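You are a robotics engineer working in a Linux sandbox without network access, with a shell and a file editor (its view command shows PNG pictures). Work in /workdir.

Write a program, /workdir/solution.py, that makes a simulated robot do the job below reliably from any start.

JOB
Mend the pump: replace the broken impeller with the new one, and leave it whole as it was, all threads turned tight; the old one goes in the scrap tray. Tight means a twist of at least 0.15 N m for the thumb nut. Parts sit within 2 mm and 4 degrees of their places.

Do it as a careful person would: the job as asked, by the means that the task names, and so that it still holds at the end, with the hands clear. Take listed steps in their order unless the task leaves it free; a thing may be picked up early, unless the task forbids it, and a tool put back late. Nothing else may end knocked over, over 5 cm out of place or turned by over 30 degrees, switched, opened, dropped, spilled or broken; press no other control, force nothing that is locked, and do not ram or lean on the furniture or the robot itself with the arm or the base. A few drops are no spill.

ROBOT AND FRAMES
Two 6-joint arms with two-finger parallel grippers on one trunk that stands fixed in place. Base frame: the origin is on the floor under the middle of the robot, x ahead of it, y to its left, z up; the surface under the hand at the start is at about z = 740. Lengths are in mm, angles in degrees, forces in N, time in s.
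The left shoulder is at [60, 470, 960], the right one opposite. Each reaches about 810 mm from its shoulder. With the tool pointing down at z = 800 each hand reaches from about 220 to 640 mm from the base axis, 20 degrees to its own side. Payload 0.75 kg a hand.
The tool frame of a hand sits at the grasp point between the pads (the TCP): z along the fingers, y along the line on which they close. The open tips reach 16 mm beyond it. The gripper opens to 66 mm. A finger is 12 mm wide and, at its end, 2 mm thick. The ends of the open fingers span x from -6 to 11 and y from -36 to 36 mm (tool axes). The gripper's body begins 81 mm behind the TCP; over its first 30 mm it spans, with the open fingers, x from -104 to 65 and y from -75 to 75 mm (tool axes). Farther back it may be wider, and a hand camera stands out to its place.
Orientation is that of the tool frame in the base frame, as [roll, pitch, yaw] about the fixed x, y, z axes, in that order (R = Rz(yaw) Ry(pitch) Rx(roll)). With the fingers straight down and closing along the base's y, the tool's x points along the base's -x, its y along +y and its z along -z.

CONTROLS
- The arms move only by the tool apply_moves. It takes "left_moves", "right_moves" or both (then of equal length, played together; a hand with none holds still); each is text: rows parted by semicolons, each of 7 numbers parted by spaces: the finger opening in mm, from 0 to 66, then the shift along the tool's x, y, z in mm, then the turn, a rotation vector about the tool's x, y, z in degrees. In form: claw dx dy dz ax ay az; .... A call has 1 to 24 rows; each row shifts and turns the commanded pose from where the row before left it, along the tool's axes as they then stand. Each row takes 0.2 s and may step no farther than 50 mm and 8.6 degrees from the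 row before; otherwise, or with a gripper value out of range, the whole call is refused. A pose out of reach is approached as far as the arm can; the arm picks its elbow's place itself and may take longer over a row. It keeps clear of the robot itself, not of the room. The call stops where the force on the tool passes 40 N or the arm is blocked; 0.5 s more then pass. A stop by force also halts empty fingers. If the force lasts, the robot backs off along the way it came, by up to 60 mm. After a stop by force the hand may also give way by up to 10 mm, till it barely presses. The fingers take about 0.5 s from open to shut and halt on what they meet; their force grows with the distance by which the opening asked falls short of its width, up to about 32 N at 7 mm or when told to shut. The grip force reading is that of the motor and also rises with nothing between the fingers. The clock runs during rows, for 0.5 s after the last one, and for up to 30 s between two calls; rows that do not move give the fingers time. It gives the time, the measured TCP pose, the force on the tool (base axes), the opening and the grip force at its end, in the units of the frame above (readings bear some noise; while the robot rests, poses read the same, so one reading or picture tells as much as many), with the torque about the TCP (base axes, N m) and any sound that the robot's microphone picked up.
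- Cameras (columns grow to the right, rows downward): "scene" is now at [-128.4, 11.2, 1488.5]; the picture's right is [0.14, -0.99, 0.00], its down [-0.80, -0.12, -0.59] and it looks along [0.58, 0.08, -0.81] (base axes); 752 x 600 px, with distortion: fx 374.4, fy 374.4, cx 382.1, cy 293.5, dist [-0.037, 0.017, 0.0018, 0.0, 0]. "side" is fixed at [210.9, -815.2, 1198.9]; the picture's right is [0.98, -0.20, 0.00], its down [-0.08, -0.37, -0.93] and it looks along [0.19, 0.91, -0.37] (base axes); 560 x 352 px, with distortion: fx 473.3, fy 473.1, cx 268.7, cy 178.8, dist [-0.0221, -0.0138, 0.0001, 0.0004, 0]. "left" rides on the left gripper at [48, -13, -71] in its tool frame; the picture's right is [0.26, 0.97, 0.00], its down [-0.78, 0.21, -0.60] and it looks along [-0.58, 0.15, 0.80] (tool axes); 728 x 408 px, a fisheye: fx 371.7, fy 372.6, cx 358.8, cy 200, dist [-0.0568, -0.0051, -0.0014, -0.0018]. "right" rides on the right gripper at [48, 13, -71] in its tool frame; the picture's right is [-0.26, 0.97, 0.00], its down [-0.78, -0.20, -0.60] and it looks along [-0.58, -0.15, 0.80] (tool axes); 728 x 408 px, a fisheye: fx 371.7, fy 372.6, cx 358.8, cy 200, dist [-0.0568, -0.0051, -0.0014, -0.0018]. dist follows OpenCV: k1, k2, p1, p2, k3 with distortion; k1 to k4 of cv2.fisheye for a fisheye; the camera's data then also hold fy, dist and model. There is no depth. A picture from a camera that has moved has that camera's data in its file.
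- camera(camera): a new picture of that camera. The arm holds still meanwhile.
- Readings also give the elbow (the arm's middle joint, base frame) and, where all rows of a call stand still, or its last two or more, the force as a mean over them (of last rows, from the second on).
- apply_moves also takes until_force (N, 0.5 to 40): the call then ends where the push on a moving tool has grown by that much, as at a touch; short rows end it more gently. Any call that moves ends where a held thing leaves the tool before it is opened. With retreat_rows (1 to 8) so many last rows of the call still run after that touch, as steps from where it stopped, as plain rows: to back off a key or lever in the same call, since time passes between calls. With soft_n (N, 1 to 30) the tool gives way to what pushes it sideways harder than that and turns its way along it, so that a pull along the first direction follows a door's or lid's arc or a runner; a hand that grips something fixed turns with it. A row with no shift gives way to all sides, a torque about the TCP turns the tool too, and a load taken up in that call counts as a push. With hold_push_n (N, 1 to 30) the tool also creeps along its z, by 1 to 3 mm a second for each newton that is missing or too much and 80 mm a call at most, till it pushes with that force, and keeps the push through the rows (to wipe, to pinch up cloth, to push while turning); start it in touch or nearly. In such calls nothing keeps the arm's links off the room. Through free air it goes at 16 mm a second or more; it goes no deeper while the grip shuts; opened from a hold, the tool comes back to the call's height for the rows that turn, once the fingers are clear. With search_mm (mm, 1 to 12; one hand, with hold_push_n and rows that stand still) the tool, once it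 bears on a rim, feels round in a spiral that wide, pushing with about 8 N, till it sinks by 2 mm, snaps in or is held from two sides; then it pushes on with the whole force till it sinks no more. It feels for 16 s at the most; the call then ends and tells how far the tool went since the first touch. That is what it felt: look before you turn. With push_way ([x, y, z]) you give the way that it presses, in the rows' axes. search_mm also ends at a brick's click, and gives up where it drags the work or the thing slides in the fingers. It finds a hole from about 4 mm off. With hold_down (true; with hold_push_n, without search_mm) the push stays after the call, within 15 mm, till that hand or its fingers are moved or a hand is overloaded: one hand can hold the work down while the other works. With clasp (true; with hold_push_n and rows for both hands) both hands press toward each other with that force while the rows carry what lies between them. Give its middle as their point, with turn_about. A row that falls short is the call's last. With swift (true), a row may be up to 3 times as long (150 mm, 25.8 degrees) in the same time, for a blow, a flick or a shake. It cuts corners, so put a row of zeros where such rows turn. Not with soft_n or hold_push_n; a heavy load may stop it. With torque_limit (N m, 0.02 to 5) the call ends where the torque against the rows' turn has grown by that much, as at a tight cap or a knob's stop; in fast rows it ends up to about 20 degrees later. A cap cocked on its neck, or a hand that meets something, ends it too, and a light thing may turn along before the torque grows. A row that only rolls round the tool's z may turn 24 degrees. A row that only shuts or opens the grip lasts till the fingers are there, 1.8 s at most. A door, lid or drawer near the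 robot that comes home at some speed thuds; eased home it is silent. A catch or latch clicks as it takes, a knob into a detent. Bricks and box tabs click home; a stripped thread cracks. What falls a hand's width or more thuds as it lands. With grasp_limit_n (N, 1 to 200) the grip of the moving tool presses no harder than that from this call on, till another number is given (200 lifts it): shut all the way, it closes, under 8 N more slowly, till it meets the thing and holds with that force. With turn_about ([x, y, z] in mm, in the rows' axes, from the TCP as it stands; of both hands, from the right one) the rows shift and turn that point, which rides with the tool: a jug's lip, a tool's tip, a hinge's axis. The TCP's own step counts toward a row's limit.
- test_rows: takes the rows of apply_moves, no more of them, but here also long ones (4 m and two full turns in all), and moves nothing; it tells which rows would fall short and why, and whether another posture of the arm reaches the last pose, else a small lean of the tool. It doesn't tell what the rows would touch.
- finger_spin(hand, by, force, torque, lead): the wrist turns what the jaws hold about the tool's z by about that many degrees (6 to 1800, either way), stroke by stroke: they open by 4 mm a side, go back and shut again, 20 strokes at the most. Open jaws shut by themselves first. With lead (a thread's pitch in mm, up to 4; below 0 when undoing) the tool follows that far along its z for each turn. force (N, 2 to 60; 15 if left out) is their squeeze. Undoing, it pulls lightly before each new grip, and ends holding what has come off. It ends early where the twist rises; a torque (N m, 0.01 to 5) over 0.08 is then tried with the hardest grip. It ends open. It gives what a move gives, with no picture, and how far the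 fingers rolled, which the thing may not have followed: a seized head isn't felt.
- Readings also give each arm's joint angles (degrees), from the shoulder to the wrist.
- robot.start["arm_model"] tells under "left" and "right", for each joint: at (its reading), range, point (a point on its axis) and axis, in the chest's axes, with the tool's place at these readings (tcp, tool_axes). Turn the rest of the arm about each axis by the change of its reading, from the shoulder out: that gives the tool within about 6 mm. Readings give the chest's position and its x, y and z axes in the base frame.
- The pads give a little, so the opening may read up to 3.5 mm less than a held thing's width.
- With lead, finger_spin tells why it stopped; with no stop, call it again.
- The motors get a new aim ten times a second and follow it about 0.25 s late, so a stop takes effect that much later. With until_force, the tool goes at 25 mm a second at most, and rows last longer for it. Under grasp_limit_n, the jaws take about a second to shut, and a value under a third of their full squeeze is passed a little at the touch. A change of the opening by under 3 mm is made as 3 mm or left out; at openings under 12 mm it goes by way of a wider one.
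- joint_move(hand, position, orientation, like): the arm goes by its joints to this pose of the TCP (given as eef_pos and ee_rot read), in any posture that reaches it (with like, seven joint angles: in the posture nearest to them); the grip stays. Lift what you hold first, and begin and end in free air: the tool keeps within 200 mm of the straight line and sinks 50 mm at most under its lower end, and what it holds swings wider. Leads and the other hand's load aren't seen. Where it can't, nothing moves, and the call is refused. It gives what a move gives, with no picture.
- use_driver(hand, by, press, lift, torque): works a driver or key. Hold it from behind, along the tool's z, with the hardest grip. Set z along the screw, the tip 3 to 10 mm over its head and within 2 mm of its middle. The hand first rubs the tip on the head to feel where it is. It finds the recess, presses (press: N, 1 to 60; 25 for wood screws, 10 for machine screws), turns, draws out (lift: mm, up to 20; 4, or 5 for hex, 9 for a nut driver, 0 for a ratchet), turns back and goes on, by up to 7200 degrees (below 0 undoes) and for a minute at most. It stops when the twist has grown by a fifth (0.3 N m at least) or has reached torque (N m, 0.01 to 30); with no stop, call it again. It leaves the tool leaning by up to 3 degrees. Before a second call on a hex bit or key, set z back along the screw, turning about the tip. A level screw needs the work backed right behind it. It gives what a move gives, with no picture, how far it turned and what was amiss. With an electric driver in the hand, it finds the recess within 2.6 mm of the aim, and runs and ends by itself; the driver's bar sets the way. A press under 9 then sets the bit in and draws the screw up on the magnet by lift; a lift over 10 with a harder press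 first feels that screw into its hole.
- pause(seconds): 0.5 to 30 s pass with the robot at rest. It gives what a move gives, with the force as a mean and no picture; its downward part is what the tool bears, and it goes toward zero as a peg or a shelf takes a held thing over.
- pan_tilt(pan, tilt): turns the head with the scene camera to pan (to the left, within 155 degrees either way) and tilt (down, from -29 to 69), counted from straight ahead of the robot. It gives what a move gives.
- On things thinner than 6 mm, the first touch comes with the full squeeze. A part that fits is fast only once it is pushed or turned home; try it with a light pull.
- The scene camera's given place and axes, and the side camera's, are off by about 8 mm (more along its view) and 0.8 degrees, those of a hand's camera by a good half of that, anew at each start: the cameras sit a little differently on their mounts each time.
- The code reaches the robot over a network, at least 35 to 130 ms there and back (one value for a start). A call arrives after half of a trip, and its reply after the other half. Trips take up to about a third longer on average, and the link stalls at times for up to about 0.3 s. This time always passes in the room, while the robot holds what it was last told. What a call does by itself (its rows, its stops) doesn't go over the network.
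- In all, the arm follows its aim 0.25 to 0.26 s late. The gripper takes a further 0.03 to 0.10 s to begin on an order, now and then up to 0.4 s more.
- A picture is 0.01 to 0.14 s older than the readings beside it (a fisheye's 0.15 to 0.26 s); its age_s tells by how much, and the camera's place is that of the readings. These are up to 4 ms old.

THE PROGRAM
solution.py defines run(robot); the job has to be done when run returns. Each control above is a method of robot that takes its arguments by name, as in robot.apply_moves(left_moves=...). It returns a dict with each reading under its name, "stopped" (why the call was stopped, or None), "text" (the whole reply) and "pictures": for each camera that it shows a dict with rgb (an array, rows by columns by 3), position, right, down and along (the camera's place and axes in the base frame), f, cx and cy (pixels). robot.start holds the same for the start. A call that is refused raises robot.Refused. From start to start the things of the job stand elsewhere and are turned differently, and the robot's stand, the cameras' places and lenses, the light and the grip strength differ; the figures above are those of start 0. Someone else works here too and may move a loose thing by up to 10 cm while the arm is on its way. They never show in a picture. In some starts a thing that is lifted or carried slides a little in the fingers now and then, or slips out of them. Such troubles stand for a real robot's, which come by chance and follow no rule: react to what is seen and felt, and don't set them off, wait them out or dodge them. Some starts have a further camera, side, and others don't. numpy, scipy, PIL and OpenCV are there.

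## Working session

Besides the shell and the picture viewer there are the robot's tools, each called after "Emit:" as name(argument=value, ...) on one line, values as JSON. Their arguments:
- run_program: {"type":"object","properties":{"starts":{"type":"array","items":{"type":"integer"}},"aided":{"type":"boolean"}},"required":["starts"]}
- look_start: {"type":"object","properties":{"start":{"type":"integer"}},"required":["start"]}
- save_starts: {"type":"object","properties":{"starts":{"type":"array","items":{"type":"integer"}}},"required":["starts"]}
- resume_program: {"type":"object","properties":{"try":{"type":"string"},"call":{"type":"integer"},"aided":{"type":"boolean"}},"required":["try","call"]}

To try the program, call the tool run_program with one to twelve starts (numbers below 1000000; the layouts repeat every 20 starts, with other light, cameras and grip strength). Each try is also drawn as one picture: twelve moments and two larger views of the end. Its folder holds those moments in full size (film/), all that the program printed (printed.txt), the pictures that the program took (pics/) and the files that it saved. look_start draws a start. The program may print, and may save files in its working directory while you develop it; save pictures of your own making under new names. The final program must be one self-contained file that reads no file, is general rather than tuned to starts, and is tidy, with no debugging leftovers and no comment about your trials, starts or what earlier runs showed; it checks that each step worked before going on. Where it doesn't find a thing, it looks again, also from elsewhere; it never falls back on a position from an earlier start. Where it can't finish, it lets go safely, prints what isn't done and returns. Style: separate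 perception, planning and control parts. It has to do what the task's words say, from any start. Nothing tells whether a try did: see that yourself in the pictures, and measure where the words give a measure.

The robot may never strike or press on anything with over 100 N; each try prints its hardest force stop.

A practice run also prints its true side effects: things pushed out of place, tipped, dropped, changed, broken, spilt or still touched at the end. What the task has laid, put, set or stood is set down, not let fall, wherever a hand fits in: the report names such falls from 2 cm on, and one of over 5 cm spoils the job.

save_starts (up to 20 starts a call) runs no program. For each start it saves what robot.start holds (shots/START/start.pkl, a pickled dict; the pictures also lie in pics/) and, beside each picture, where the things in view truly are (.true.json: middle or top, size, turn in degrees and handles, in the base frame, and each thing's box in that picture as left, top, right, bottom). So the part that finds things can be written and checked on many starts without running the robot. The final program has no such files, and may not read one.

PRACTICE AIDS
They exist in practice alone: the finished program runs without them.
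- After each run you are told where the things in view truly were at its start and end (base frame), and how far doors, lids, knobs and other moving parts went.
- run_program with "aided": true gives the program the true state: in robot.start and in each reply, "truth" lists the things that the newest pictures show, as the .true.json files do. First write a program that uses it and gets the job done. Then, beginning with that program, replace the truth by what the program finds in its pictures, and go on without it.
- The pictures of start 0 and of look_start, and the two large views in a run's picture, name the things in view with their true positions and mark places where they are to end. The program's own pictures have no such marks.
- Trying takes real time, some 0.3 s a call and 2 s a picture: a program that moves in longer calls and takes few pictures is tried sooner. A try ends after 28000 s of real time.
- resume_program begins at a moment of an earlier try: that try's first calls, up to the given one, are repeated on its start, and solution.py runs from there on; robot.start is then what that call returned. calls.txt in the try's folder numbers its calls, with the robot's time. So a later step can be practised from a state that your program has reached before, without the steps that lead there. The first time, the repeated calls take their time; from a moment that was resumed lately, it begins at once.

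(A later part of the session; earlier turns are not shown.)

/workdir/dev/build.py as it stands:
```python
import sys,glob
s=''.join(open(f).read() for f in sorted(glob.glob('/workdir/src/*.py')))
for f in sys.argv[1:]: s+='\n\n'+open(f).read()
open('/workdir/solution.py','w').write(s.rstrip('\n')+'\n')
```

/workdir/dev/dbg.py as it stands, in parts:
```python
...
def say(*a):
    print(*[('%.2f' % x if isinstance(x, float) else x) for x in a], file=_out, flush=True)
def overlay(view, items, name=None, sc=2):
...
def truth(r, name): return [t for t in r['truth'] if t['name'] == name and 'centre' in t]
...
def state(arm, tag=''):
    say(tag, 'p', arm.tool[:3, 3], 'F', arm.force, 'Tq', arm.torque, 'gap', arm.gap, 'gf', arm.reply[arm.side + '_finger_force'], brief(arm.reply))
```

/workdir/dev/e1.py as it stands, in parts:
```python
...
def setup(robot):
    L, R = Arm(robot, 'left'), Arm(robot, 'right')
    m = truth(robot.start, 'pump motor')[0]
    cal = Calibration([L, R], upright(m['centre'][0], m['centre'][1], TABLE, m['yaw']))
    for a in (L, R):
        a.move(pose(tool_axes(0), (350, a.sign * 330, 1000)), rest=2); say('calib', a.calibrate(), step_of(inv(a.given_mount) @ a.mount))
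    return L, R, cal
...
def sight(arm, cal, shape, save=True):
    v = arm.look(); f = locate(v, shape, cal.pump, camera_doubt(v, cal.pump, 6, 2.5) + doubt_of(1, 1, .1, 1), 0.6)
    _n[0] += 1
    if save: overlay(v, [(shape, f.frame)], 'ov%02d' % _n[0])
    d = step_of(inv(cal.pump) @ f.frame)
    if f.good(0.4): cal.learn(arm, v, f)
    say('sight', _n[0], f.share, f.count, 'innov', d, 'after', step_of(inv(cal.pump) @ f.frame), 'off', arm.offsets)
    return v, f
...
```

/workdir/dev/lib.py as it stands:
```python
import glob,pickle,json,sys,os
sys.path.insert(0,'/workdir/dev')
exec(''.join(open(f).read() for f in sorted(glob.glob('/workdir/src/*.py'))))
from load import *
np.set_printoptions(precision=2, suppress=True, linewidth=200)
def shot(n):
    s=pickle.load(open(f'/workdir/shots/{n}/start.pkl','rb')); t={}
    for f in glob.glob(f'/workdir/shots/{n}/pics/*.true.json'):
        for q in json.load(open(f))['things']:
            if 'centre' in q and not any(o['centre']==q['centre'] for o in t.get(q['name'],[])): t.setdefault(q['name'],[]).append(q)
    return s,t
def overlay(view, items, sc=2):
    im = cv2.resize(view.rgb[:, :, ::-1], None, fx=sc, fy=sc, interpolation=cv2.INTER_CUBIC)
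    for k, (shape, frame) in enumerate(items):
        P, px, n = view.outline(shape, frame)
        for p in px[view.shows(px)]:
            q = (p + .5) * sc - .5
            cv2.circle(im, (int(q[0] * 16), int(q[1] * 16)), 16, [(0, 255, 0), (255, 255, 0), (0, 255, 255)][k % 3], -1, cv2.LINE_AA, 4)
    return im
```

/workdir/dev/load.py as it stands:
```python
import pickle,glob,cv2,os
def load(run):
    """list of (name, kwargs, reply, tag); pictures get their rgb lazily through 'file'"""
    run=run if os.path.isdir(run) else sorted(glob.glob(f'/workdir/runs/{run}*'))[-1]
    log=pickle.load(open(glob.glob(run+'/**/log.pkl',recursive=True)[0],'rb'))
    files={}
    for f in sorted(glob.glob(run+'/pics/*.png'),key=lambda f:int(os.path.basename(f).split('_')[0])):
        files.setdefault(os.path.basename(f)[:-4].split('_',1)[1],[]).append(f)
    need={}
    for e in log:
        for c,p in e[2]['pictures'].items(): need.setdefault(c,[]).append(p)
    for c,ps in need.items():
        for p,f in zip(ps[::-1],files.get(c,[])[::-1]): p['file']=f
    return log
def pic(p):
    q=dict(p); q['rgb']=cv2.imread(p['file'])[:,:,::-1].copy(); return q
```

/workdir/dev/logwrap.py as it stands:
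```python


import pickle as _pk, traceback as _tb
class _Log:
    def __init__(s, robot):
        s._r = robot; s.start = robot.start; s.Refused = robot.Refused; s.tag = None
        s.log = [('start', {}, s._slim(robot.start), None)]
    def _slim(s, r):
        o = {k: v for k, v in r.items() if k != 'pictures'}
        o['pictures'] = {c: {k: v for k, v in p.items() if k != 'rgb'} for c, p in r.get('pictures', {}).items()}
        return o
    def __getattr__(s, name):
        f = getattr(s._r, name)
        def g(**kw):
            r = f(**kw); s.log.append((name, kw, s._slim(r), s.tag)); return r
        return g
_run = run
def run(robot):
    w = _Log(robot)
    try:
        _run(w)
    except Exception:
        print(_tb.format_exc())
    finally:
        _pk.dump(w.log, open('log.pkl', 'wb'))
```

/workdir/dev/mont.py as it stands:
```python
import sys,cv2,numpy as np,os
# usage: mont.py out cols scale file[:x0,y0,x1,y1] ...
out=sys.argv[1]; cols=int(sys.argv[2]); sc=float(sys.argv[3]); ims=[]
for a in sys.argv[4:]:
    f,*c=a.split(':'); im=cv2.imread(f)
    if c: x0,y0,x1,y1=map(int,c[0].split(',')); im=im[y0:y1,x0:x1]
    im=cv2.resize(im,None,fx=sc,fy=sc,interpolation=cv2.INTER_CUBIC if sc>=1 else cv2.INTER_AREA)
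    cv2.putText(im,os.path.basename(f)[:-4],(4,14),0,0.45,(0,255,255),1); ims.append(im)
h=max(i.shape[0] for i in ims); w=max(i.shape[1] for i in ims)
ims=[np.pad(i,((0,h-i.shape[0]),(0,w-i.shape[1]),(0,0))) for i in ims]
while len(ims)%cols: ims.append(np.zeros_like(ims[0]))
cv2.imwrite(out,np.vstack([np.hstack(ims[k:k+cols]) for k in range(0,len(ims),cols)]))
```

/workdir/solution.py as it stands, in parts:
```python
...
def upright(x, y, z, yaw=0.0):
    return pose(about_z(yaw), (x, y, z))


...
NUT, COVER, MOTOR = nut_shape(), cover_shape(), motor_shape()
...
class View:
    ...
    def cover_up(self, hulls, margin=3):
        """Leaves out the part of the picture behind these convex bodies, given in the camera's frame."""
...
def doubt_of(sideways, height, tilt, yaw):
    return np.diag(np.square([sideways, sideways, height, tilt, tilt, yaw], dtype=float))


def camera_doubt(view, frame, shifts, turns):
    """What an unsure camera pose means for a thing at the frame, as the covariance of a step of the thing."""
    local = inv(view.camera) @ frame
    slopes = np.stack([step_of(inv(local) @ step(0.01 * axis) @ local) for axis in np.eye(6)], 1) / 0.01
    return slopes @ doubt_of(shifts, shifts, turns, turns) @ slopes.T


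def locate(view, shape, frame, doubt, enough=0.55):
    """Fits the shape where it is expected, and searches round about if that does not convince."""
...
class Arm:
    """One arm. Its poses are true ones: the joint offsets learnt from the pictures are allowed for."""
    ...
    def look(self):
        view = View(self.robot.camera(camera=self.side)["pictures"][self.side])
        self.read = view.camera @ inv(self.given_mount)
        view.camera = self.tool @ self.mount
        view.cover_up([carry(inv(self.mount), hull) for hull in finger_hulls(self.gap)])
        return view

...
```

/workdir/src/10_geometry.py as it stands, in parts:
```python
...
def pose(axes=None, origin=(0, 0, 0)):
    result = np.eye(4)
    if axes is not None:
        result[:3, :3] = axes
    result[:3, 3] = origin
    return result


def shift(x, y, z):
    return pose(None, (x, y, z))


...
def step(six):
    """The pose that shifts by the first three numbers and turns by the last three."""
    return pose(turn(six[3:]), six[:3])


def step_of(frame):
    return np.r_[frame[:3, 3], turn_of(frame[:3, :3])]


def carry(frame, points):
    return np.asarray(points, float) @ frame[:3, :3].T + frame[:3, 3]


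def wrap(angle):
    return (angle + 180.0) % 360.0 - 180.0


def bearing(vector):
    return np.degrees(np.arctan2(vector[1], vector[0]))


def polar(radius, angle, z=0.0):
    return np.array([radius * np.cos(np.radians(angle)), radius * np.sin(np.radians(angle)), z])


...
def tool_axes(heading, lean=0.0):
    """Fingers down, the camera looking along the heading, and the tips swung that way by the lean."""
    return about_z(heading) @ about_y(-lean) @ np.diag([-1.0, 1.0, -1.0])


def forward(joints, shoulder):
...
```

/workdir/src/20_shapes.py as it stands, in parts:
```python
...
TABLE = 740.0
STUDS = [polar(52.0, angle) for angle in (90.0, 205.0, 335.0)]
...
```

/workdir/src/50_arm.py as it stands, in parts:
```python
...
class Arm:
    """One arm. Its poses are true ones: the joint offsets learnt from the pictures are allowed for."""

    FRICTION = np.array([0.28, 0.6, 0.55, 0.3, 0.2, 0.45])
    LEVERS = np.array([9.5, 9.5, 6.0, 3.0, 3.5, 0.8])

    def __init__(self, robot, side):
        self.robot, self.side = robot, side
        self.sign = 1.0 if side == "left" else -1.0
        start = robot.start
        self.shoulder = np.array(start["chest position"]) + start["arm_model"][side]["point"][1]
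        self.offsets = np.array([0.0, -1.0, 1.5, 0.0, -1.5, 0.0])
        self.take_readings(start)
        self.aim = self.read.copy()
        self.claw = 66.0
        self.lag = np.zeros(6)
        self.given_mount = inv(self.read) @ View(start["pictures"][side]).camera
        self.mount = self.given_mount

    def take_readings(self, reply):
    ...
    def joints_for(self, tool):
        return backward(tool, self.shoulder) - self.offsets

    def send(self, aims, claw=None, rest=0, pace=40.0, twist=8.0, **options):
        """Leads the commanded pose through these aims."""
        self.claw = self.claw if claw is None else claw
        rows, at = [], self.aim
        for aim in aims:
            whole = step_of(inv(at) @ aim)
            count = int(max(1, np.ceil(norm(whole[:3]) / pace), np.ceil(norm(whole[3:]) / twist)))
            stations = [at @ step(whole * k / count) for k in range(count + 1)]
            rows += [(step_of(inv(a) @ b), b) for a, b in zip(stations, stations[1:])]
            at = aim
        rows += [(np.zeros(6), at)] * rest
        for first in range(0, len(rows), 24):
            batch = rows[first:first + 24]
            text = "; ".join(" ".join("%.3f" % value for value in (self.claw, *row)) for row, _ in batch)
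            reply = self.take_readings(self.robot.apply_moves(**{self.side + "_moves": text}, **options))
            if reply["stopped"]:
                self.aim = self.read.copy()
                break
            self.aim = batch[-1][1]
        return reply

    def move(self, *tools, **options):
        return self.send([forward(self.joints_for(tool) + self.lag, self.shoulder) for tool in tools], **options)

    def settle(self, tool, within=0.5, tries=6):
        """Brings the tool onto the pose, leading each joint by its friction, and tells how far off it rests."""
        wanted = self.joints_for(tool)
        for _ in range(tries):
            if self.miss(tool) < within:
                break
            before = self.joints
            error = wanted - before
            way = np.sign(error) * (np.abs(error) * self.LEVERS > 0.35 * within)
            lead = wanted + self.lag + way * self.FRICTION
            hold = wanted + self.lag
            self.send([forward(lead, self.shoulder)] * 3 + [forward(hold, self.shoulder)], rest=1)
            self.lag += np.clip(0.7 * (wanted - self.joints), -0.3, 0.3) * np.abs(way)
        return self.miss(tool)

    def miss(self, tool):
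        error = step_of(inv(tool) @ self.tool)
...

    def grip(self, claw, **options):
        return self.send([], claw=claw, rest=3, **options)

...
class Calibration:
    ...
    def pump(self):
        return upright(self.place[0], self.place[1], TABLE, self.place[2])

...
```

```bash
cd /workdir && cat runs/009_start0/dev.txt
```

```text
right (0, 12, 0) 6
    4.4 [-0.22  0.18 -0.05 -0.31 -0.34 -0.16] dp [-1.21  3.08  1.44] rot [ 0.30  0.20 -0.00]
    6.5 [-0.31  0.02  0.30 -0.31 -0.51 -0.24] dp [-0.41  3.85  1.66] rot [ 0.30  0.20 -0.00]
    8.7 [-0.26 -0.08  0.22 -0.31 -0.43 -0.20] dp [-0.60  3.42  0.36] rot [ 0.30  0.30 -0.00]
   11.1 [-0.19 -1.06  0.47 -0.31 -0.11 -0.13] dp [ 0.63  2.81 -7.16] rot [ 0.30  0.70 -0.00]
   13.2 [-0.24 -1.00  0.68 -0.31 -0.27 -0.17] dp [ 1.08  3.20 -5.63] rot [ 0.30  0.60 -0.00]
right (0, 12, 0) 2
   16.0 [-0.24 -0.80  0.11 -0.31 -0.31 -0.18] dp [-1.47  3.27 -6.63] rot [ 0.30  1.00 -0.00]
   19.0 [-0.31 -0.14 -0.13 -0.31 -0.23 -0.25] dp [-1.56  3.87 -1.91] rot [ 0.30  0.50 -0.00]
   21.8 [-0.18 -0.41  0.27 -0.31 -0.26 -0.11] dp [-0.08  2.67 -2.33] rot [ 0.30  0.40 -0.00]
   24.7 [-0.20 -0.22  0.19 -0.31 -0.27 -0.14] dp [-0.31  2.88 -0.98] rot [ 0.30  0.30 -0.00]
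   27.7 [-0.19 -0.78  0.64 -0.31 -0.25 -0.13] dp [ 1.22  2.81 -3.83] rot [ 0.30  0.40 -0.00]
right (0, 0, 20) 10
   29.9 [-0.14 -0.37  0.91 -0.31 -0.43 -0.08] dp [ 2.29  2.36  1.24] rot [ 0.30 -0.10  0.00]
   32.0 [-0.20 -0.04  1.00 -0.31 -0.66 -0.14] dp [ 2.22  2.86  4.77] rot [ 0.30 -0.30  0.00]
   34.2 [-0.08 -0.34  0.91 -0.31 -0.46 -0.02] dp [ 2.20  1.81  1.52] rot [ 0.30 -0.10  0.00]
   36.4 [-0.24 -0.16  0.59 -0.31 -0.34 -0.18] dp [ 1.39  3.24  1.63] rot [ 0.30 -0.10  0.00]
   38.6 [-0.01  0.30  0.65 -0.31 -0.35  0.05] dp [ 2.03  1.14  6.10] rot [ 0.30 -0.60  0.00]
right (0, 0, 20) 3
   41.7 [ 0.27 -0.02  0.82 -0.31 -0.40  0.33] dp [ 2.29 -1.37  4.06] rot [ 0.30 -0.40  0.00]
   44.9 [-0.04  0.12  0.72 -0.31 -0.34  0.02] dp [ 2.20  1.39  4.76] rot [ 0.30 -0.50  0.00]
   48.1 [ 0.20 -0.18  0.59 -0.31 -0.21  0.27] dp [ 1.79 -0.80  1.42] rot [ 0.30 -0.20  0.00]
   51.2 [ 0.26 -0.13  0.94 -0.31 -0.41  0.33] dp [ 2.76 -1.32  3.66] rot [ 0.30 -0.40  0.00]
   54.4 [-0.14 -0.01  0.65 -0.31 -0.15 -0.08] dp [ 2.51  2.36  3.29] rot [ 0.30 -0.50  0.00]
right (0, 12, 20) 8
   57.0 [-0.22 -0.38  0.36 -0.31 -0.08 -0.25] dp [ 0.99  3.04 -1.61] rot [ 0.30  0.10 -0.10]
   59.4 [-0.27  0.13  0.43 -0.30 -0.16 -0.21] dp [ 1.56  3.53  3.39] rot [ 0.30 -0.40  0.00]
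   61.9 [-0.28  0.21  0.38 -0.30 -0.09 -0.22] dp [ 1.63  3.62  3.85] rot [ 0.30 -0.50  0.00]
   64.5 [-0.33 -0.47  0.09 -0.31  0.17 -0.26] dp [ 0.52  4.02 -3.73] rot [ 0.30  0.20 -0.00]
   66.8 [-0.18 -0.08  0.45 -0.31 -0.07 -0.22] dp [ 1.75  2.71  1.57] rot [ 0.30 -0.30 -0.10]
right (12, 12, 20) 8
   69.6 [-0.25 -1.61  0.86 -0.31 -0.25 -0.18] dp [ 1.34  3.30 -10.20] rot [ 0.30  1.00 -0.00]
   72.4 [-0.18 -1.26  0.01 -0.31  0.26 -0.11] dp [-0.52  2.73 -11.48] rot [ 0.30  1.00 -0.00]
   75.0 [-0.15 -1.26  0.13 -0.31  0.23 -0.08] dp [-0.05  2.43 -10.76] rot [ 0.30  0.90 -0.00]
   77.7 [-0.27 -1.37  0.47 -0.32 -0.09 -0.21] dp [ 0.30  3.55 -10.07] rot [ 0.30  1.00 -0.00]
   80.5 [-0.22 -1.50  0.64 -0.31 -0.15 -0.16] dp [ 0.83  3.04 -10.33] rot [ 0.30  1.00 -0.00]
left (0, 12, 0) 6
   87.2 [-0.32 -2.36  2.81 -0.01 -1.45 -0.42] dp [ 1.39  3.29 -9.15] rot [ 0.00  1.00 -0.10]
   89.2 [-0.31 -2.06  2.45 -0.01 -1.59 -0.31] dp [-0.02  3.13 -8.05] rot [ 0.00  1.20 -0.00]
   91.4 [-0.19 -1.37  2.84 -0.10 -1.67 -0.20] dp [ 1.54  2.28  0.91] rot [ 0.10  0.20 -0.00]
   93.6 [-0.28 -2.23  1.80 -0.00 -0.78 -0.28] dp [ 0.63  2.85 -13.08] rot [ 0.00  1.20 -0.00]
   95.7 [-0.32 -1.07  1.71 -0.00 -1.24 -0.32] dp [-0.20  3.21 -1.91] rot [-0.00  0.60 -0.00]
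left (0, 12, 0) 2
   98.5 [-0.48 -1.80  2.75 -0.00 -1.45 -0.48] dp [ 1.65  4.89 -3.93] rot [ 0.00  0.50 -0.00]
  101.5 [-0.37 -2.20  1.78 -0.00 -0.78 -0.27] dp [ 0.62  3.73 -12.93] rot [-0.00  1.20  0.10]
  104.4 [-0.39 -1.02  1.58 -0.00 -0.76 -0.39] dp [ 1.21  3.97 -2.10] rot [ 0.00  0.20 -0.00]
  107.5 [-0.36 -1.22  2.37 -0.00 -1.45 -0.36] dp [ 0.81  3.68 -0.03] rot [ 0.00  0.30 -0.00]
  110.5 [-0.38 -1.88  1.68 -0.01 -0.70 -0.38] dp [ 0.76  3.92 -10.25] rot [ 0.00  0.90 -0.00]
left (0, 0, 20) 10
  112.9 [-0.30 -1.95  2.92 -0.00 -1.47 -0.20] dp [ 1.90  3.11 -4.51] rot [-0.00  0.50  0.10]
  115.0 [-0.37 -2.09  2.11 -0.00 -1.02 -0.27] dp [ 0.89  3.72 -10.15] rot [-0.00  1.00  0.10]
  117.2 [-0.31 -2.15  1.77 -0.00 -0.92 -0.21] dp [ 0.08  3.08 -12.45] rot [-0.00  1.30  0.10]
  119.4 [-0.34 -1.42  1.37 -0.10 -0.65 -0.25] dp [ 0.49  3.80 -7.20] rot [ 0.10  0.70  0.10]
  121.7 [ 0.03 -1.94  1.60 -0.00 -0.86  0.13] dp [-0.03 -0.31 -11.28] rot [-0.00  1.20  0.10]
left (0, 0, 20) 3
  124.9 [ 0.11 -1.96  2.66 -0.10 -1.31  0.10] dp [ 1.71 -0.76 -5.93] rot [ 0.10  0.60 -0.00]
  128.2 [-0.29 -2.07  1.61 -0.00 -0.74 -0.29] dp [ 0.43  2.94 -12.41] rot [-0.00  1.20 -0.00]
  131.3 [-0.05 -1.48  2.14 -0.10 -1.07 -0.06] dp [ 1.42  0.83 -3.77] rot [ 0.10  0.40 -0.00]
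  134.6 [-0.11 -1.62  2.25 -0.10 -1.04 -0.12] dp [ 1.69  1.46 -4.65] rot [ 0.10  0.40 -0.00]
  138.0 [-0.19 -2.04  1.96 -0.10 -0.93 -0.20] dp [ 0.61  2.29 -10.42] rot [ 0.10  1.00 -0.00]
left (0, 12, 20) 8
  140.3 [-0.38 -2.15  2.00 -0.01 -0.85 -0.38] dp [ 0.96  3.91 -11.33] rot [ 0.00  1.00 -0.00]
  142.8 [-0.30 -1.95  1.00 -0.01 -0.26 -0.30] dp [ 0.04  3.04 -14.47] rot [-0.00  1.20 -0.00]
  145.4 [-0.37 -1.60  2.47 -0.00 -1.17 -0.37] dp [ 1.92  3.79 -3.32] rot [-0.00  0.30 -0.00]
  147.8 [-0.39 -2.36  2.00 -0.00 -0.94 -0.39] dp [ 0.61  3.90 -13.35] rot [ 0.00  1.30 -0.00]
  150.5 [-0.31 -1.23  1.95 -0.00 -0.82 -0.31] dp [ 1.94  3.18 -2.32] rot [ 0.00  0.10 -0.00]
left (12, 12, 20) 8
  152.9 [ 0.13  0.43 -4.62 -0.09  2.89  0.23] dp [-5.18 -0.93 -19.77] rot [ 0.10  1.30  0.10]
  155.5 [ 0.26  1.67 -7.39 -0.10  4.52  0.26] dp [-7.19 -2.30 -21.70] rot [ 0.10  1.20 -0.00]
  158.1 [ 0.32  1.33 -6.72 -0.10  4.18  0.32] dp [-7.00 -2.85 -21.66] rot [ 0.10  1.20 -0.00]
  160.8 [ 0.28  1.19 -6.53 -0.09  4.14  0.38] dp [-6.43 -2.48 -22.09] rot [ 0.10  1.20  0.10]
  163.6 [ 0.35  2.93 -10.69 -0.09  6.26  0.45] dp [-10.49 -3.16 -26.14] rot [ 0.10  1.50  0.10]
```

```bash
cd /workdir && cat runs/009_start0/calls.txt | head -24 | cut -c1-250; python3 - <<'E'
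import numpy as np
rng=np.random.default_rng(0); print(np.round([rng.normal(0,1.5,3) for _ in range(30)],1).tolist())
E
```

```text
1 2.4 s apply_moves
2 3.4 s apply_moves
3 4.4 s apply_moves
4 5.4 s apply_moves
5 6.5 s apply_moves
6 7.7 s apply_moves
7 8.7 s apply_moves
8 9.9 s apply_moves
9 11.1 s apply_moves
10 12.3 s apply_moves
11 13.2 s apply_moves
12 14.2 s apply_moves
13 16.0 s apply_moves
14 17.2 s apply_moves
15 19.0 s apply_moves
16 20.0 s apply_moves
17 21.8 s apply_moves
18 22.9 s apply_moves
19 24.7 s apply_moves
20 25.9 s apply_moves
21 27.7 s apply_moves
22 28.9 s apply_moves
23 29.9 s apply_moves
24 31.0 s apply_moves
[[0.2, -0.2, 1.0], [0.2, -0.8, 0.5], [2.0, 1.4, -1.1], [-1.9, -0.9, 0.1], [-3.5, -0.3, -1.9], [-1.1, -0.8, -0.5], [0.6, 1.6, -0.2], [2.0, -1.0, 0.5], [1.4, 0.1, -1.1], [-1.4, -0.7, 0.3], [-1.5, -0.3, -0.2], [0.8, 0.3, 0.5], [-1.0, -0.2, 1.2], [2.2, -1.9, 2.3], [2.0, 1.2, 0.4], [-0.5, 2.2, 2.9], [2.7, 2.0, 0.5], [-1.8, -0.0, 1.0], [-1.9, 0.6, 0.6], [1.0, -1.8, -1.0], [-0.7, -1.8, 2.6], [-0.7, 0.5, -0.4], [2.4, 2.0, 1.0], [-3.3, 0.1, 1.0], [1.5, -0.9, 2.7], [-2.0, -1.0, 1.4], [0.1, 3.0, 0.3], [-0.9, -0.6, -1.6], [-1.9, 0.9, 0.9], [1.9, -1.1, 2.5]]
```

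```bash
cd /workdir && ls shots/*/pics/*side.png; python3 - <<'E'
import sys; sys.path.insert(0,'dev')
from lib import *
for n in range(20):
    s,t=shot(n); l=t.get('pump leaflet',[{}])[0]; b=t['brown parts board'][0]; p=t['pump motor'][0]
    print(n,l.get('centre'),l.get('size'),l.get('yaw'),l.get('tilt'),'board',b['centre'][:2],b['yaw'],'pump',p['centre'][:2])
E
python3 dev/mont.py view/a.png 2 1.3 $(ls shots/{5,11,2,12,14,16}/pics/*side.png 2>/dev/null | head -4)
```

```text
shots/0/pics/000_side.png
shots/1/pics/000_side.png
shots/10/pics/000_side.png
shots/11/pics/000_side.png
shots/12/pics/000_side.png
shots/13/pics/000_side.png
shots/14/pics/000_side.png
shots/15/pics/000_side.png
shots/16/pics/000_side.png
shots/17/pics/000_side.png
shots/18/pics/000_side.png
shots/19/pics/000_side.png
shots/2/pics/000_side.png
shots/3/pics/000_side.png
shots/4/pics/000_side.png
shots/5/pics/000_side.png
shots/6/pics/000_side.png
shots/7/pics/000_side.png
shots/8/pics/000_side.png
shots/9/pics/000_side.png
0 None None None None board [379.0, 228.0] -91.0 pump [335.0, 4.0]
1 [698.0, -79.0, 873.0] [420.0, 193.0, 265.0] -90.0 0 board [400.0, 240.0] -90.0 pump [314.0, 7.0]
2 None None None None board [560.0, 137.0] -89.0 pump [468.0, -80.0]
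3 [682.0, -180.0, 873.0] [420.0, 193.0, 265.0] -89.0 0 board [400.0, 127.0] -88.0 pump [418.0, -97.0]
4 None None None None board [552.0, 175.0] -90.0 pump [424.0, -44.0]
5 [709.0, -194.0, 873.0] [420.0, 193.0, 265.0] -90.0 0 board [370.0, 133.0] -92.0 pump [489.0, -101.0]
6 None None None None board [450.0, 290.0] -90.0 pump [369.0, 68.0]
7 [754.0, -135.0, 873.0] [420.0, 193.0, 265.0] -86.0 0 board [450.0, 190.0] -90.0 pump [425.0, -45.0]
8 [693.0, -158.0, 873.0] [420.0, 193.0, 265.0] -88.0 0 board [400.0, 190.0] -90.0 pump [331.0, -42.0]
9 None None None None board [450.0, 140.0] -90.0 pump [387.0, -74.0]
10 None None None None board [450.0, 240.0] -90.0 pump [453.0, 27.0]
11 None None None None board [450.0, 90.0] -90.0 pump [550.0, -130.0]
12 [706.0, -207.0, 873.0] [420.0, 193.0, 265.0] -91.0 0 board [398.0, 128.0] -90.0 pump [414.0, -94.0]
13 None None None None board [445.0, 279.0] -89.0 pump [422.0, 57.0]
14 [709.0, -46.0, 873.0] [420.0, 193.0, 265.0] -90.0 0 board [405.0, 283.0] -88.0 pump [431.0, 67.0]
15 None None None None board [450.0, 240.0] -90.0 pump [441.0, 19.0]
16 [666.0, -208.0, 873.0] [420.0, 193.0, 265.0] -87.0 0 board [451.0, 136.0] -91.0 pump [414.0, -89.0]
17 [714.0, -147.0, 873.0] [420.0, 193.0, 265.0] -89.0 0 board [391.0, 181.0] -91.0 pump [356.0, -40.0]
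18 [706.0, -34.0, 873.0] [420.0, 193.0, 265.0] -87.0 0 board [399.0, 286.0] -90.0 pump [386.0, 67.0]
19 [699.0, -88.0, 873.0] [420.0, 193.0, 265.0] -90.0 0 board [400.0, 240.0] -90.0 pump [330.0, 19.0]
```

View /workdir/view/a.png

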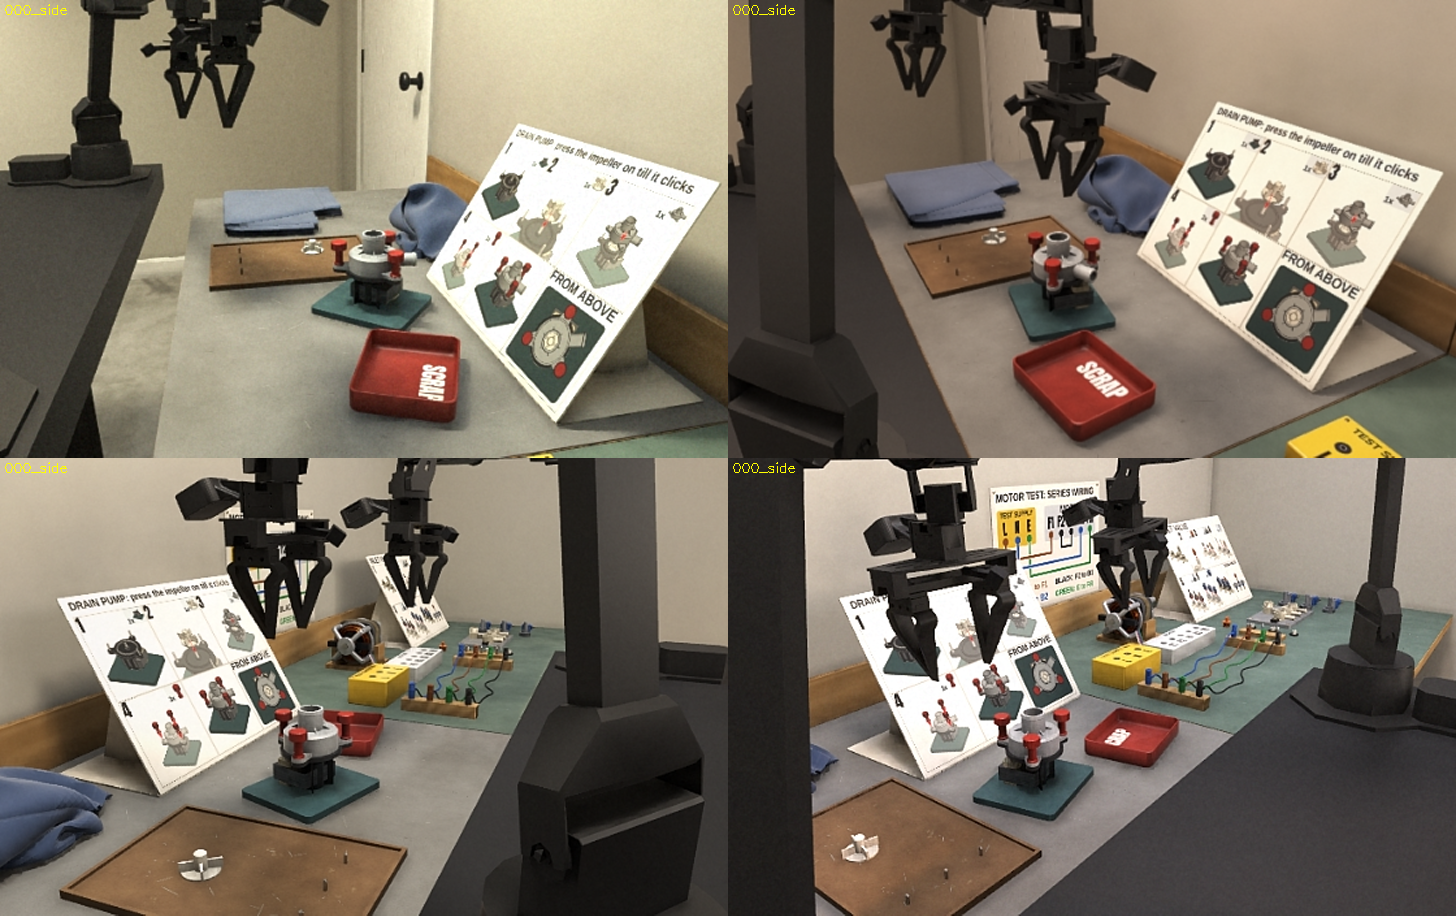

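```bash
cd /workdir && python3 - <<'E'
s=open('src/50_arm.py').read()
a=s.index('    def send(self'); b=s.index('    def grip(self')
new='''    def send(self, aims, claw=None, rest=0, pace=40.0, twist=8.0, **options):
        """Leads the commanded pose through these aims."""
        self.claw = self.claw if claw is None else claw
        rows, at = [], self.aim
        for aim in aims:
            whole = step_of(inv(at) @ aim)
            count = int(max(1, np.ceil(norm(whole[:3]) / pace), np.ceil(norm(whole[3:]) / twist)))
            stations = [at @ step(whole * k / count) for k in range(count + 1)]
            rows += [(self.claw, *step_of(inv(a) @ b)) for a, b in zip(stations, stations[1:])]
            at = aim
        return self.play(rows + [(self.claw, 0, 0, 0, 0, 0, 0)] * rest, **options)

    def play(self, rows, **options):
        for first in range(0, len(rows), 24):
            batch = np.round(rows[first:first + 24], 3)
            text = "; ".join(" ".join("%.3f" % value for value in row) for row in batch)
            self.take_readings(self.robot.apply_moves(**{self.side + "_moves": text}, **options))
            self.claw = batch[-1][0]
            if self.reply["stopped"]:
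                self.aim = self.read.copy()
                break
            for row in batch:
                self.aim = self.aim @ step(row[1:])
        return self.reply

    def move(self, *tools, pace=40.0, twist=8.0, **options):
        """Goes through the poses, leading each joint by its friction, and learns what lag is left."""
        aims, at, joints = [], self.tool, self.joints
        for tool in tools:
            whole = step_of(inv(at) @ tool)
            count = int(max(1, np.ceil(norm(whole[:3]) / pace), np.ceil(norm(whole[3:]) / twist)))
            begin = joints
            for k in range(1, count + 1):
                before, joints = joints, self.joints_for(at @ step(whole * k / count))
                way = np.clip((joints - before) / 0.08, -1, 1)
                aims.append(forward(joints + self.lag + way * self.FRICTION, self.shoulder))
            at = tool
        self.send(aims, pace=49.0, twist=8.5, **options)
        if not self.reply["stopped"]:
            self.lag += np.clip(0.4 * (joints - self.joints), -0.3, 0.3) * (np.abs(joints - begin) > 0.4)
        return self.reply

    def relax(self):
        """Takes the lead off the joints, so that they neither creep nor push."""
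        self.send([forward(self.joints + self.lag, self.shoulder)])

    def settle(self, tool, within=0.6, height=2.0, tries=8):
        """Comes down onto the pose, again and again, till the tool rests near enough."""
        aside = polar(7.0, bearing(tool[:3, 3] - self.shoulder) + 90, 12.0)
        for attempt in range(tries):
            self.move(shift(*aside) @ tool, pace=15)
            self.move(tool, pace=5)
            error = self.tool[:3, 3] - tool[:3, 3]
            slack = 1 + 0.1 * attempt
            if norm(error[:2]) < within * slack and abs(error[2]) < height * slack:
                break
        return error

'''
s=s[:a]+new+s[b:]
s=s.replace("FRICTION = np.array([0.28, 0.6, 0.55, 0.3, 0.2, 0.45])","FRICTION = np.array([0.25, 0.45, 0.5, 0.2, 0.15, 0.3])").replace("    LEVERS = np.array([9.5, 9.5, 6.0, 3.0, 3.5, 0.8])\n","")
s=s.replace("self.lag = np.zeros(6)","self.lag = np.array([0.0, -0.5, 0.0, 0.0, 0.0, 0.0])")
open('src/50_arm.py','w').write(s)
E
mkdir -p ckpt
cat > dev/stage.py <<'E'
import pickle, glob, os, types
def _key(r): return '%.2f_%.1f_%.1f' % (r['time'], r['left_eef_pos'][0], r['right_eef_pos'][1])
def _dump(S, name):
    d = {}
    for k, v in vars(S).items():
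        if isinstance(v, Arm): d[k] = ('arm', {a: b for a, b in vars(v).items() if a not in ('robot', 'reply')})
        elif isinstance(v, Calibration): d[k] = ('cal', {a: b for a, b in vars(v).items() if a != 'arms'})
        elif k != 'robot': d[k] = ('val', v)
    return d
def stages(robot, *fs):
    S = types.SimpleNamespace(robot=robot); fs = list(fs)
    if robot.start['time'] > 0:
        name, d = pickle.load(open('/workdir/ckpt/' + _key(robot.start), 'rb'))
        for k, (t, v) in d.items():
            o = v if t == 'val' else object.__new__(Arm if t == 'arm' else Calibration)
            if t != 'val': vars(o).update(v)
            if t == 'arm': o.robot = robot; o.take_readings(robot.start)
            setattr(S, k, o)
        S.cal.arms = [S.L, S.R]
        names = [f.__name__ for f in fs]
        if name in names: fs = fs[names.index(name) + 1:]
    for f in fs:
        say('==', f.__name__); f(S)
        r = robot.pause(seconds=0.5); S.L.take_readings(r); S.R.take_readings(r)
        pickle.dump((f.__name__, _dump(S, f.__name__)), open('/workdir/ckpt/' + _key(r), 'wb'))
        say('CHECKPOINT', f.__name__, 'calls', len(robot.log) - 1, 'time', r['time'])
def peek(S, names=('thumb nut', 'pump motor'), cam=None):
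    r = S.robot.camera(camera=cam or S.A.side)
    say('    truth', [(t['name'].split()[-1][:3], [int(c) for c in t['centre']], t['yaw'], t['tilt']) for n in names for t in truth(r, n)])
    return r
def roll(A, angle, claw, rise=0.0, pre=1, post=1, rate=23.9, **kw):
    n = int(np.ceil(abs(angle) / rate)); z = [claw, 0, 0, 0, 0, 0, 0]
    return A.play([z] * pre + [[claw, 0, 0, -rise / n, 0, 0, angle / n]] * n + [z] * post, **kw)
def over(f, p, heading, lean=0):
    return pose(tool_axes(heading, lean), carry(f, p))
E
cat > dev/e5.py <<'E'
def s_setup(S):
    S.L, S.R, S.cal = setup(S.robot); A = S.A = S.R; cal = S.cal
    p = cal.pump[:3, 3]; az = bearing(p - A.shoulder)
    for back, z, dy in ((60, 950, 0), (50, 900, 50), (50, 900, -50)):
        A.move(pose(tool_axes(az + dy), p - polar(back, az + dy) + (0, 0, z - TABLE)), rest=2); sight(A, cal, whole(), False)
    del S.A
def undo(S, A, k, nuts, spot):
    cal = S.cal; S.A = A
    az = bearing(carry(cal.pump, STUDS[k]) - A.shoulder); rad = bearing(carry(cal.pump, STUDS[k]) - cal.pump[:3, 3])
    h = az + (rad - az + 90) % 180 - 90
    A.move(shift(0, 0, 40) @ A.tool); A.move(over(cal.pump, STUDS[k] + (0, 0, 145), h), claw=36, rest=2)
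    v, f = sight(A, cal, whole(nuts), False)
    T = over(f.frame, STUDS[k] + (0, 0, 116), h)
    say('settle', A.settle(T), 'lag', A.lag); A.relax()
    roll(A, -wrap(A.joints[5] - 160) % 360 if False else 160 - A.joints[5], 34)
    for i in range(8):
        roll(A, -320, 0, rise=0.7, grasp_limit_n=20); state(A, 'turned %d' % i)
        if i < 7: roll(A, 320, 34)
    peek(S)
    roll(A, -A.joints[5], 34); A.grip(0)
    up = A.tool
    A.move(shift(0, 0, 16) @ up, pace=4); state(A, 'lift'); A.move(shift(0, 0, 50) @ up, pace=15, rest=2); peek(S)
    G = pose(tool_axes(bearing(np.array(spot) - A.shoulder[:2])), (*spot, TABLE + 41))
    A.move(shift(0, 0, 120) @ G, pace=25); A.move(shift(0, 0, 12) @ G, pace=20, rest=2); state(A, 'hover'); peek(S)
    A.play([[0] * 7] * 8, hold_push_n=2); state(A, 'down'); say(A.reply['text'][-300:]); say('aim', A.aim[:3, 3], 'read', A.read[:3, 3]); peek(S)
    A.grip(40); state(A, 'open'); A.send([shift(0, 0, 30) @ A.aim], pace=10); state(A, 'up30'); say('aim', A.aim[:3, 3], 'read', A.read[:3, 3]); peek(S)
    del S.A
def s_nut2(S): undo(S, S.R, 2, (0, 1, 2), (330, -170))
def run(robot): stages(robot, s_setup, s_nut2)
E
python3 dev/build.py dev/dbg.py dev/e1.py dev/stage.py dev/e5.py dev/logwrap.py
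```

```text
(no output)
```

Emit:
run_program(starts=[0], aided=true)

```text
start 0: the program ran to its end; ended at 118 s after 58 calls; force stops 0; side effects: none; picture: runs/010_start0/film.png
truly, at the start (base frame, mm): pump motor middle [335.0, 4.0, 784.0], turned -74.0 degrees; pump cover middle [347.0, 5.0, 835.0], turned -74.0 degrees; new impeller middle [309.0, 265.0, 757.0], turned 24.0 degrees; thumb nut middle [385.0, 18.0, 831.0], turned -74.0 degrees; thumb nut middle [301.0, 43.0, 831.0], turned -74.0 degrees; thumb nut middle [327.0, -47.0, 831.0], turned -74.0 degrees; broken impeller middle [334.0, 5.0, 822.0], turned -74.0 degrees; scrap tray top [509.0, -221.0, 744.0], turned 78.0 degrees; brown parts board middle [379.0, 228.0, 749.0], turned -91.0 degrees; scrap tray middle [509.0, -221.0, 755.0], turned -102.0 degrees; folded work shorts middle [412.0, 537.0, 764.0], turned -89.0 degrees; folded work shorts middle [402.0, 532.0, 748.0], turned -91.0 degrees; blue work shorts middle [714.0, 286.0, 774.0], its own corners (two of the hem, then the upper outer ends) [[668.0, 296.0, 741.0], [677.0, 167.0, 741.0], [781.0, 168.0, 745.0], [807.0, 316.0, 742.0]], the middle of its top edge [734.0, 211.0, 741.0], 18% lying open; black plug middle [310.0, -418.0, 770.0], turned -90.0 degrees; green plug middle [348.0, -418.0, 770.0], turned -90.0 degrees
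truly, at the end (base frame, mm): pump motor middle [335.0, 4.0, 784.0], turned -74.0 degrees; pump cover middle [347.0, 5.0, 835.0], turned -74.0 degrees; new impeller middle [309.0, 265.0, 757.0], turned 24.0 degrees; thumb nut middle [385.0, 18.0, 831.0], turned -74.0 degrees; thumb nut middle [301.0, 43.0, 831.0], turned -74.0 degrees; thumb nut middle [330.0, -171.0, 758.0], turned -53.0 degrees; scrap tray top [509.0, -221.0, 744.0], turned 78.0 degrees; scrap tray middle [509.0, -221.0, 755.0], turned -102.0 degrees; black plug middle [310.0, -418.0, 770.0], turned -90.0 degrees; green plug middle [348.0, -418.0, 770.0], turned -90.0 degrees; brown plug middle [386.0, -418.0, 770.0], turned -90.0 degrees; blue plug middle [424.0, -418.0, 770.0], turned -90.0 degrees; brown parts board middle [379.0, 228.0, 749.0], turned -91.0 degrees; folded work shorts middle [412.0, 537.0, 764.0], turned -89.0 degrees; folded work shorts middle [402.0, 532.0, 748.0], turned -91.0 degrees; pump leaflet middle [718.0, -102.0, 873.0], turned -90.0 degrees
```

```bash
cd /workdir && cat $(ls -d runs/* | tail -1)/dev.txt | cut -c1-400
```

```text
== s_setup
calib True [-2.96 -2.85  9.44 -0.06  0.18 -0.12]
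calib True [ 1.1  -1.85  9.16  0.11 -0.08 -0.07]
sight 1 0.80 475 innov [ 8.84  4.99 -1.25  0.76 -1.81 -0.2 ] after [ 0.06  0.03  0.01  0.01 -0.05 -0.  ] off [-0.1  -1.06  1.47  1.81 -2.1  -0.04]
sight 2 0.78 454 innov [-0.22  0.5   0.71  0.33 -0.17  0.02] after [ 0.11  0.3   0.36  0.18 -0.09  0.01] off [-0.16 -0.96  1.38  1.97 -2.04 -0.4 ]
sight 3 0.79 425 innov [-0.1  -1.18 -0.47 -0.22  0.4   0.1 ] after [-0.27 -0.48 -0.16 -0.15  0.25  0.07] off [-0.16 -1.02  1.42  1.81 -1.97 -0.82]
CHECKPOINT s_setup calls 13 time 18.10
== s_nut2
sight 4 0.80 317 innov [ 0.5  -0.85  0.43 -0.02 -0.13 -0.03] after [ 0.36 -0.5   0.33 -0.02 -0.1  -0.03] off [-0.16 -0.94  1.31  1.84 -1.95 -0.65]
settle [-0.42 -0.21  1.2 ] lag [ 0.03 -0.18 -0.18 -0.02  0.03  0.11]
turned 0 p [325.58 -45.11 858.73] F [-0.7 -1.3 -0.2] Tq [-0.1  -0.03 -0.14] gap 22.40 gf 18.90 time: 39.4
turned 1 p [325.87 -45.02 860.11] F [-2.1 -4.3 -2.8] Tq [ 0.   -0.03 -0.1 ] gap 22.50 gf 17.90 time: 47.6
turned 2 p [325.66 -45.1  860.89] F [-0.6 -0.7 -0.2] Tq [-0.08 -0.15 -0.09] gap 22.40 gf 18.30 time: 56.8
turned 3 p [325.76 -45.09 861.99] F [3.1 4.4 0.1] Tq [-0.2  -0.05 -0.15] gap 22.50 gf 19.40 time: 65.2
turned 4 p [326.46 -44.6  862.8 ] F [ 2.7  4.2 -2. ] Tq [-0.23 -0.07 -0.12] gap 22.40 gf 18.00 time: 73.6
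turned 5 p [326.16 -44.68 864.08] F [-0.1  1.1 -3.2] Tq [-0.25 -0.07 -0.07] gap 22.40 gf 18.00 time: 82.0
turned 6 p [325.95 -44.98 864.77] F [-0.3  0.2 -1.8] Tq [ 0.   -0.09 -0.08] gap 22.50 gf 18.90 time: 90.6
turned 7 p [326.36 -44.67 866.78] F [ 3.7  6.  -0.2] Tq [-0.05  0.05 -0.13] gap 22.40 gf 17.80 time: 98.9
    truth [('nut', [385, 18, 831], -74.0, 0), ('nut', [301, 43, 831], -74.0, 0), ('nut', [327, -47, 837], -41.0, 1), ('mot', [335, 4, 784], -74.0, 0)]
lift p [325.05 -46.09 885.19] F [ 0.  -0.1 -4.9] Tq [ 0.   -0.09 -0.05] gap 22.50 gf 17.30 time: 105.2
    truth [('nut', [385, 18, 831], -74.0, 0), ('nut', [301, 43, 831], -74.0, 0), ('nut', [327, -47, 888], -41.0, 0), ('mot', [335, 4, 784], -74.0, 0)]
hover p [ 329.19 -170.09  797.87] F [2.1 0.5 3.2] Tq [-0.08  0.05  0.06] gap 22.50 gf 17.60 time: 110.8
    truth [('nut', [385, 18, 831], -74.0, 0), ('nut', [301, 43, 831], -74.0, 0), ('nut', [330, -171, 766], -53.0, 1), ('mot', [335, 4, 784], -74.0, 0)]
down p [ 328.57 -170.92  789.55] F [-0.5 -1.4  5.3] Tq [-0.06  0.12  0.02] gap 22.50 gf 17.40 time: 113.1
ce: 17.4
right_joint angles: [48.2, 27.7, 0.0, 106.7, -1.7, 46.9, 0.7]
right_elbow: [188.1, -327.1, 1198.0]
right joints allow a turn about the tool's z of: [170.0, -170.0]
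chest position: [-0.1, -0.0, 960.0]
chest axes: [[1.0, 0.0, 0.0], [0.0, 1.0, 0.0], [0.0, 0.0, 1.0]]
head pan, tilt: [8.2, 54.0]
aim [ 329.39 -175.91  785.8 ] read [ 331.1 -173.4  787.9]
    truth [('nut', [385, 18, 831], -74.0, 0), ('nut', [301, 43, 831], -74.0, 0), ('nut', [330, -172, 758], -53.0, 1), ('mot', [335, 4, 784], -74.0, 0)]
open p [ 329.39 -169.85  789.69] F [1.1 2.6 0.5] Tq [-0.12 -0.01  0.01] gap 40.60 gf 0.10 time: 115.8
up30 p [ 323.12 -175.08  808.  ] F [ 1.   1.5 -3.9] Tq [ 0.13 -0.04 -0.08] gap 40.60 gf 0.10 time: 117.2
aim [ 329.39 -175.91  815.8 ] read [ 325.9 -177.7  806.7]
    truth [('nut', [385, 18, 831], -74.0, 0), ('nut', [301, 43, 831], -74.0, 0), ('nut', [330, -171, 758], -53.0, 0), ('mot', [335, 4, 784], -74.0, 0)]
CHECKPOINT s_nut2 calls 58 time 118.40
```

```bash
cd /workdir
cat > dev/e6.py <<'E'
def in_hand(A, shape, guess, doubt, name=None):
    v = A.look(); f = locate(v, shape, A.tool @ guess, doubt)
    if name: overlay(v, [(shape, f.frame)], name)
    say('in hand', f.share, f.count, step_of(inv(A.tool @ guess) @ f.frame), 'sd', np.sqrt(np.diag(f.spread)))
    return inv(A.tool) @ f.frame
def s_pick(S):
    A = S.R; S.A = A; N = upright(330, -171, TABLE); h = bearing(N[:3, 3] - A.shoulder)
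    A.move(over(N, (0, 0, 75), h), claw=40, rest=2)
    v = A.look(); f = locate(v, NUT, N, doubt_of(4, 1.5, .7, .01)); say('nut', f.share, f.count, step_of(f.frame)); overlay(v, [(NUT, f.frame)], 'a')
    N = upright(*f.frame[:2, 3], TABLE); G = over(N, (0, 0, 42), h); say('settle', A.settle(G)); A.relax()
    A.grip(0, grasp_limit_n=20); state(A, 'grip'); held = inv(A.tool) @ N
    A.move(shift(0, 0, 130) @ G, pace=20, rest=2)
    S.held = in_hand(A, NUT, held, doubt_of(2, 2, 3, .01), 'b'); peek(S); say('tool', step_of(A.tool), 'nut', step_of(A.tool @ S.held))
    del S.A
def s_try(S):
    A = S.A = S.R; cal = S.cal; k = 2
    az = bearing(carry(cal.pump, STUDS[k]) - A.shoulder); rad = bearing(carry(cal.pump, STUDS[k]) - cal.pump[:3, 3]); h = az + (rad - az + 90) % 180 - 90
    def goal(f, z, off=(0, 0)):
        T = over(f, STUDS[k] + (0, 0, z), h); foot = carry(T, S.held[:3, 3])
        return shift(*(T[:3, 3] - foot + (*off, 0))) @ T
    A.move(goal(cal.pump, 125), rest=2)
    v = A.look(); v.cover_up([carry(inv(A.mount) @ S.held, [polar(12, a, z) for a in range(0, 360, 30) for z in (0, 36)])])
    f = locate(v, whole((0, 1)), cal.pump, camera_doubt(v, cal.pump, 2, 1) + doubt_of(1, 1, .1, 1)); say('pump', f.share, f.count, step_of(inv(cal.pump) @ f.frame)); overlay(v, [(whole((0, 1)), f.frame)], 'c')
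    for off in ((0, 0), (1, 0), (0, -1.5), (-2, 0), (0, 2.5), (3, 0), (0, 0)):
        e = A.settle(goal(f.frame, 94, off)); 
        zs = []
        for z in (88, 82, 77):
            A.move(goal(f.frame, z, off), pace=2); zs.append(carry(inv(f.frame) @ A.tool, S.held[:3, 3]) - STUDS[k])
        say('off', off, 'e', e, 'feet', *zs, 'F', A.force); peek(S)
        if off != (0, 0) or not hasattr(S, 'once'): A.move(goal(f.frame, 100, off), pace=5)
        S.once = 1
    del S.A
def run(robot): stages(robot, s_setup, s_nut2, s_pick, s_try)
E
cat > dev/b.sh <<'E'
#!/bin/bash
cd /workdir; python3 dev/build.py dev/dbg.py dev/e1.py dev/stage.py $(for n in "$@"; do echo dev/$n.py; done) dev/logwrap.py && python3 -m py_compile solution.py
E
cat > dev/o.sh <<'E'
#!/bin/bash
cd /workdir; d=$(ls -d runs/* | tail -1); echo $d; cut -c1-${1:-260} $d/dev.txt
E
chmod +x dev/*.sh; dev/b.sh e5 e6
```

```text
(no output)
```

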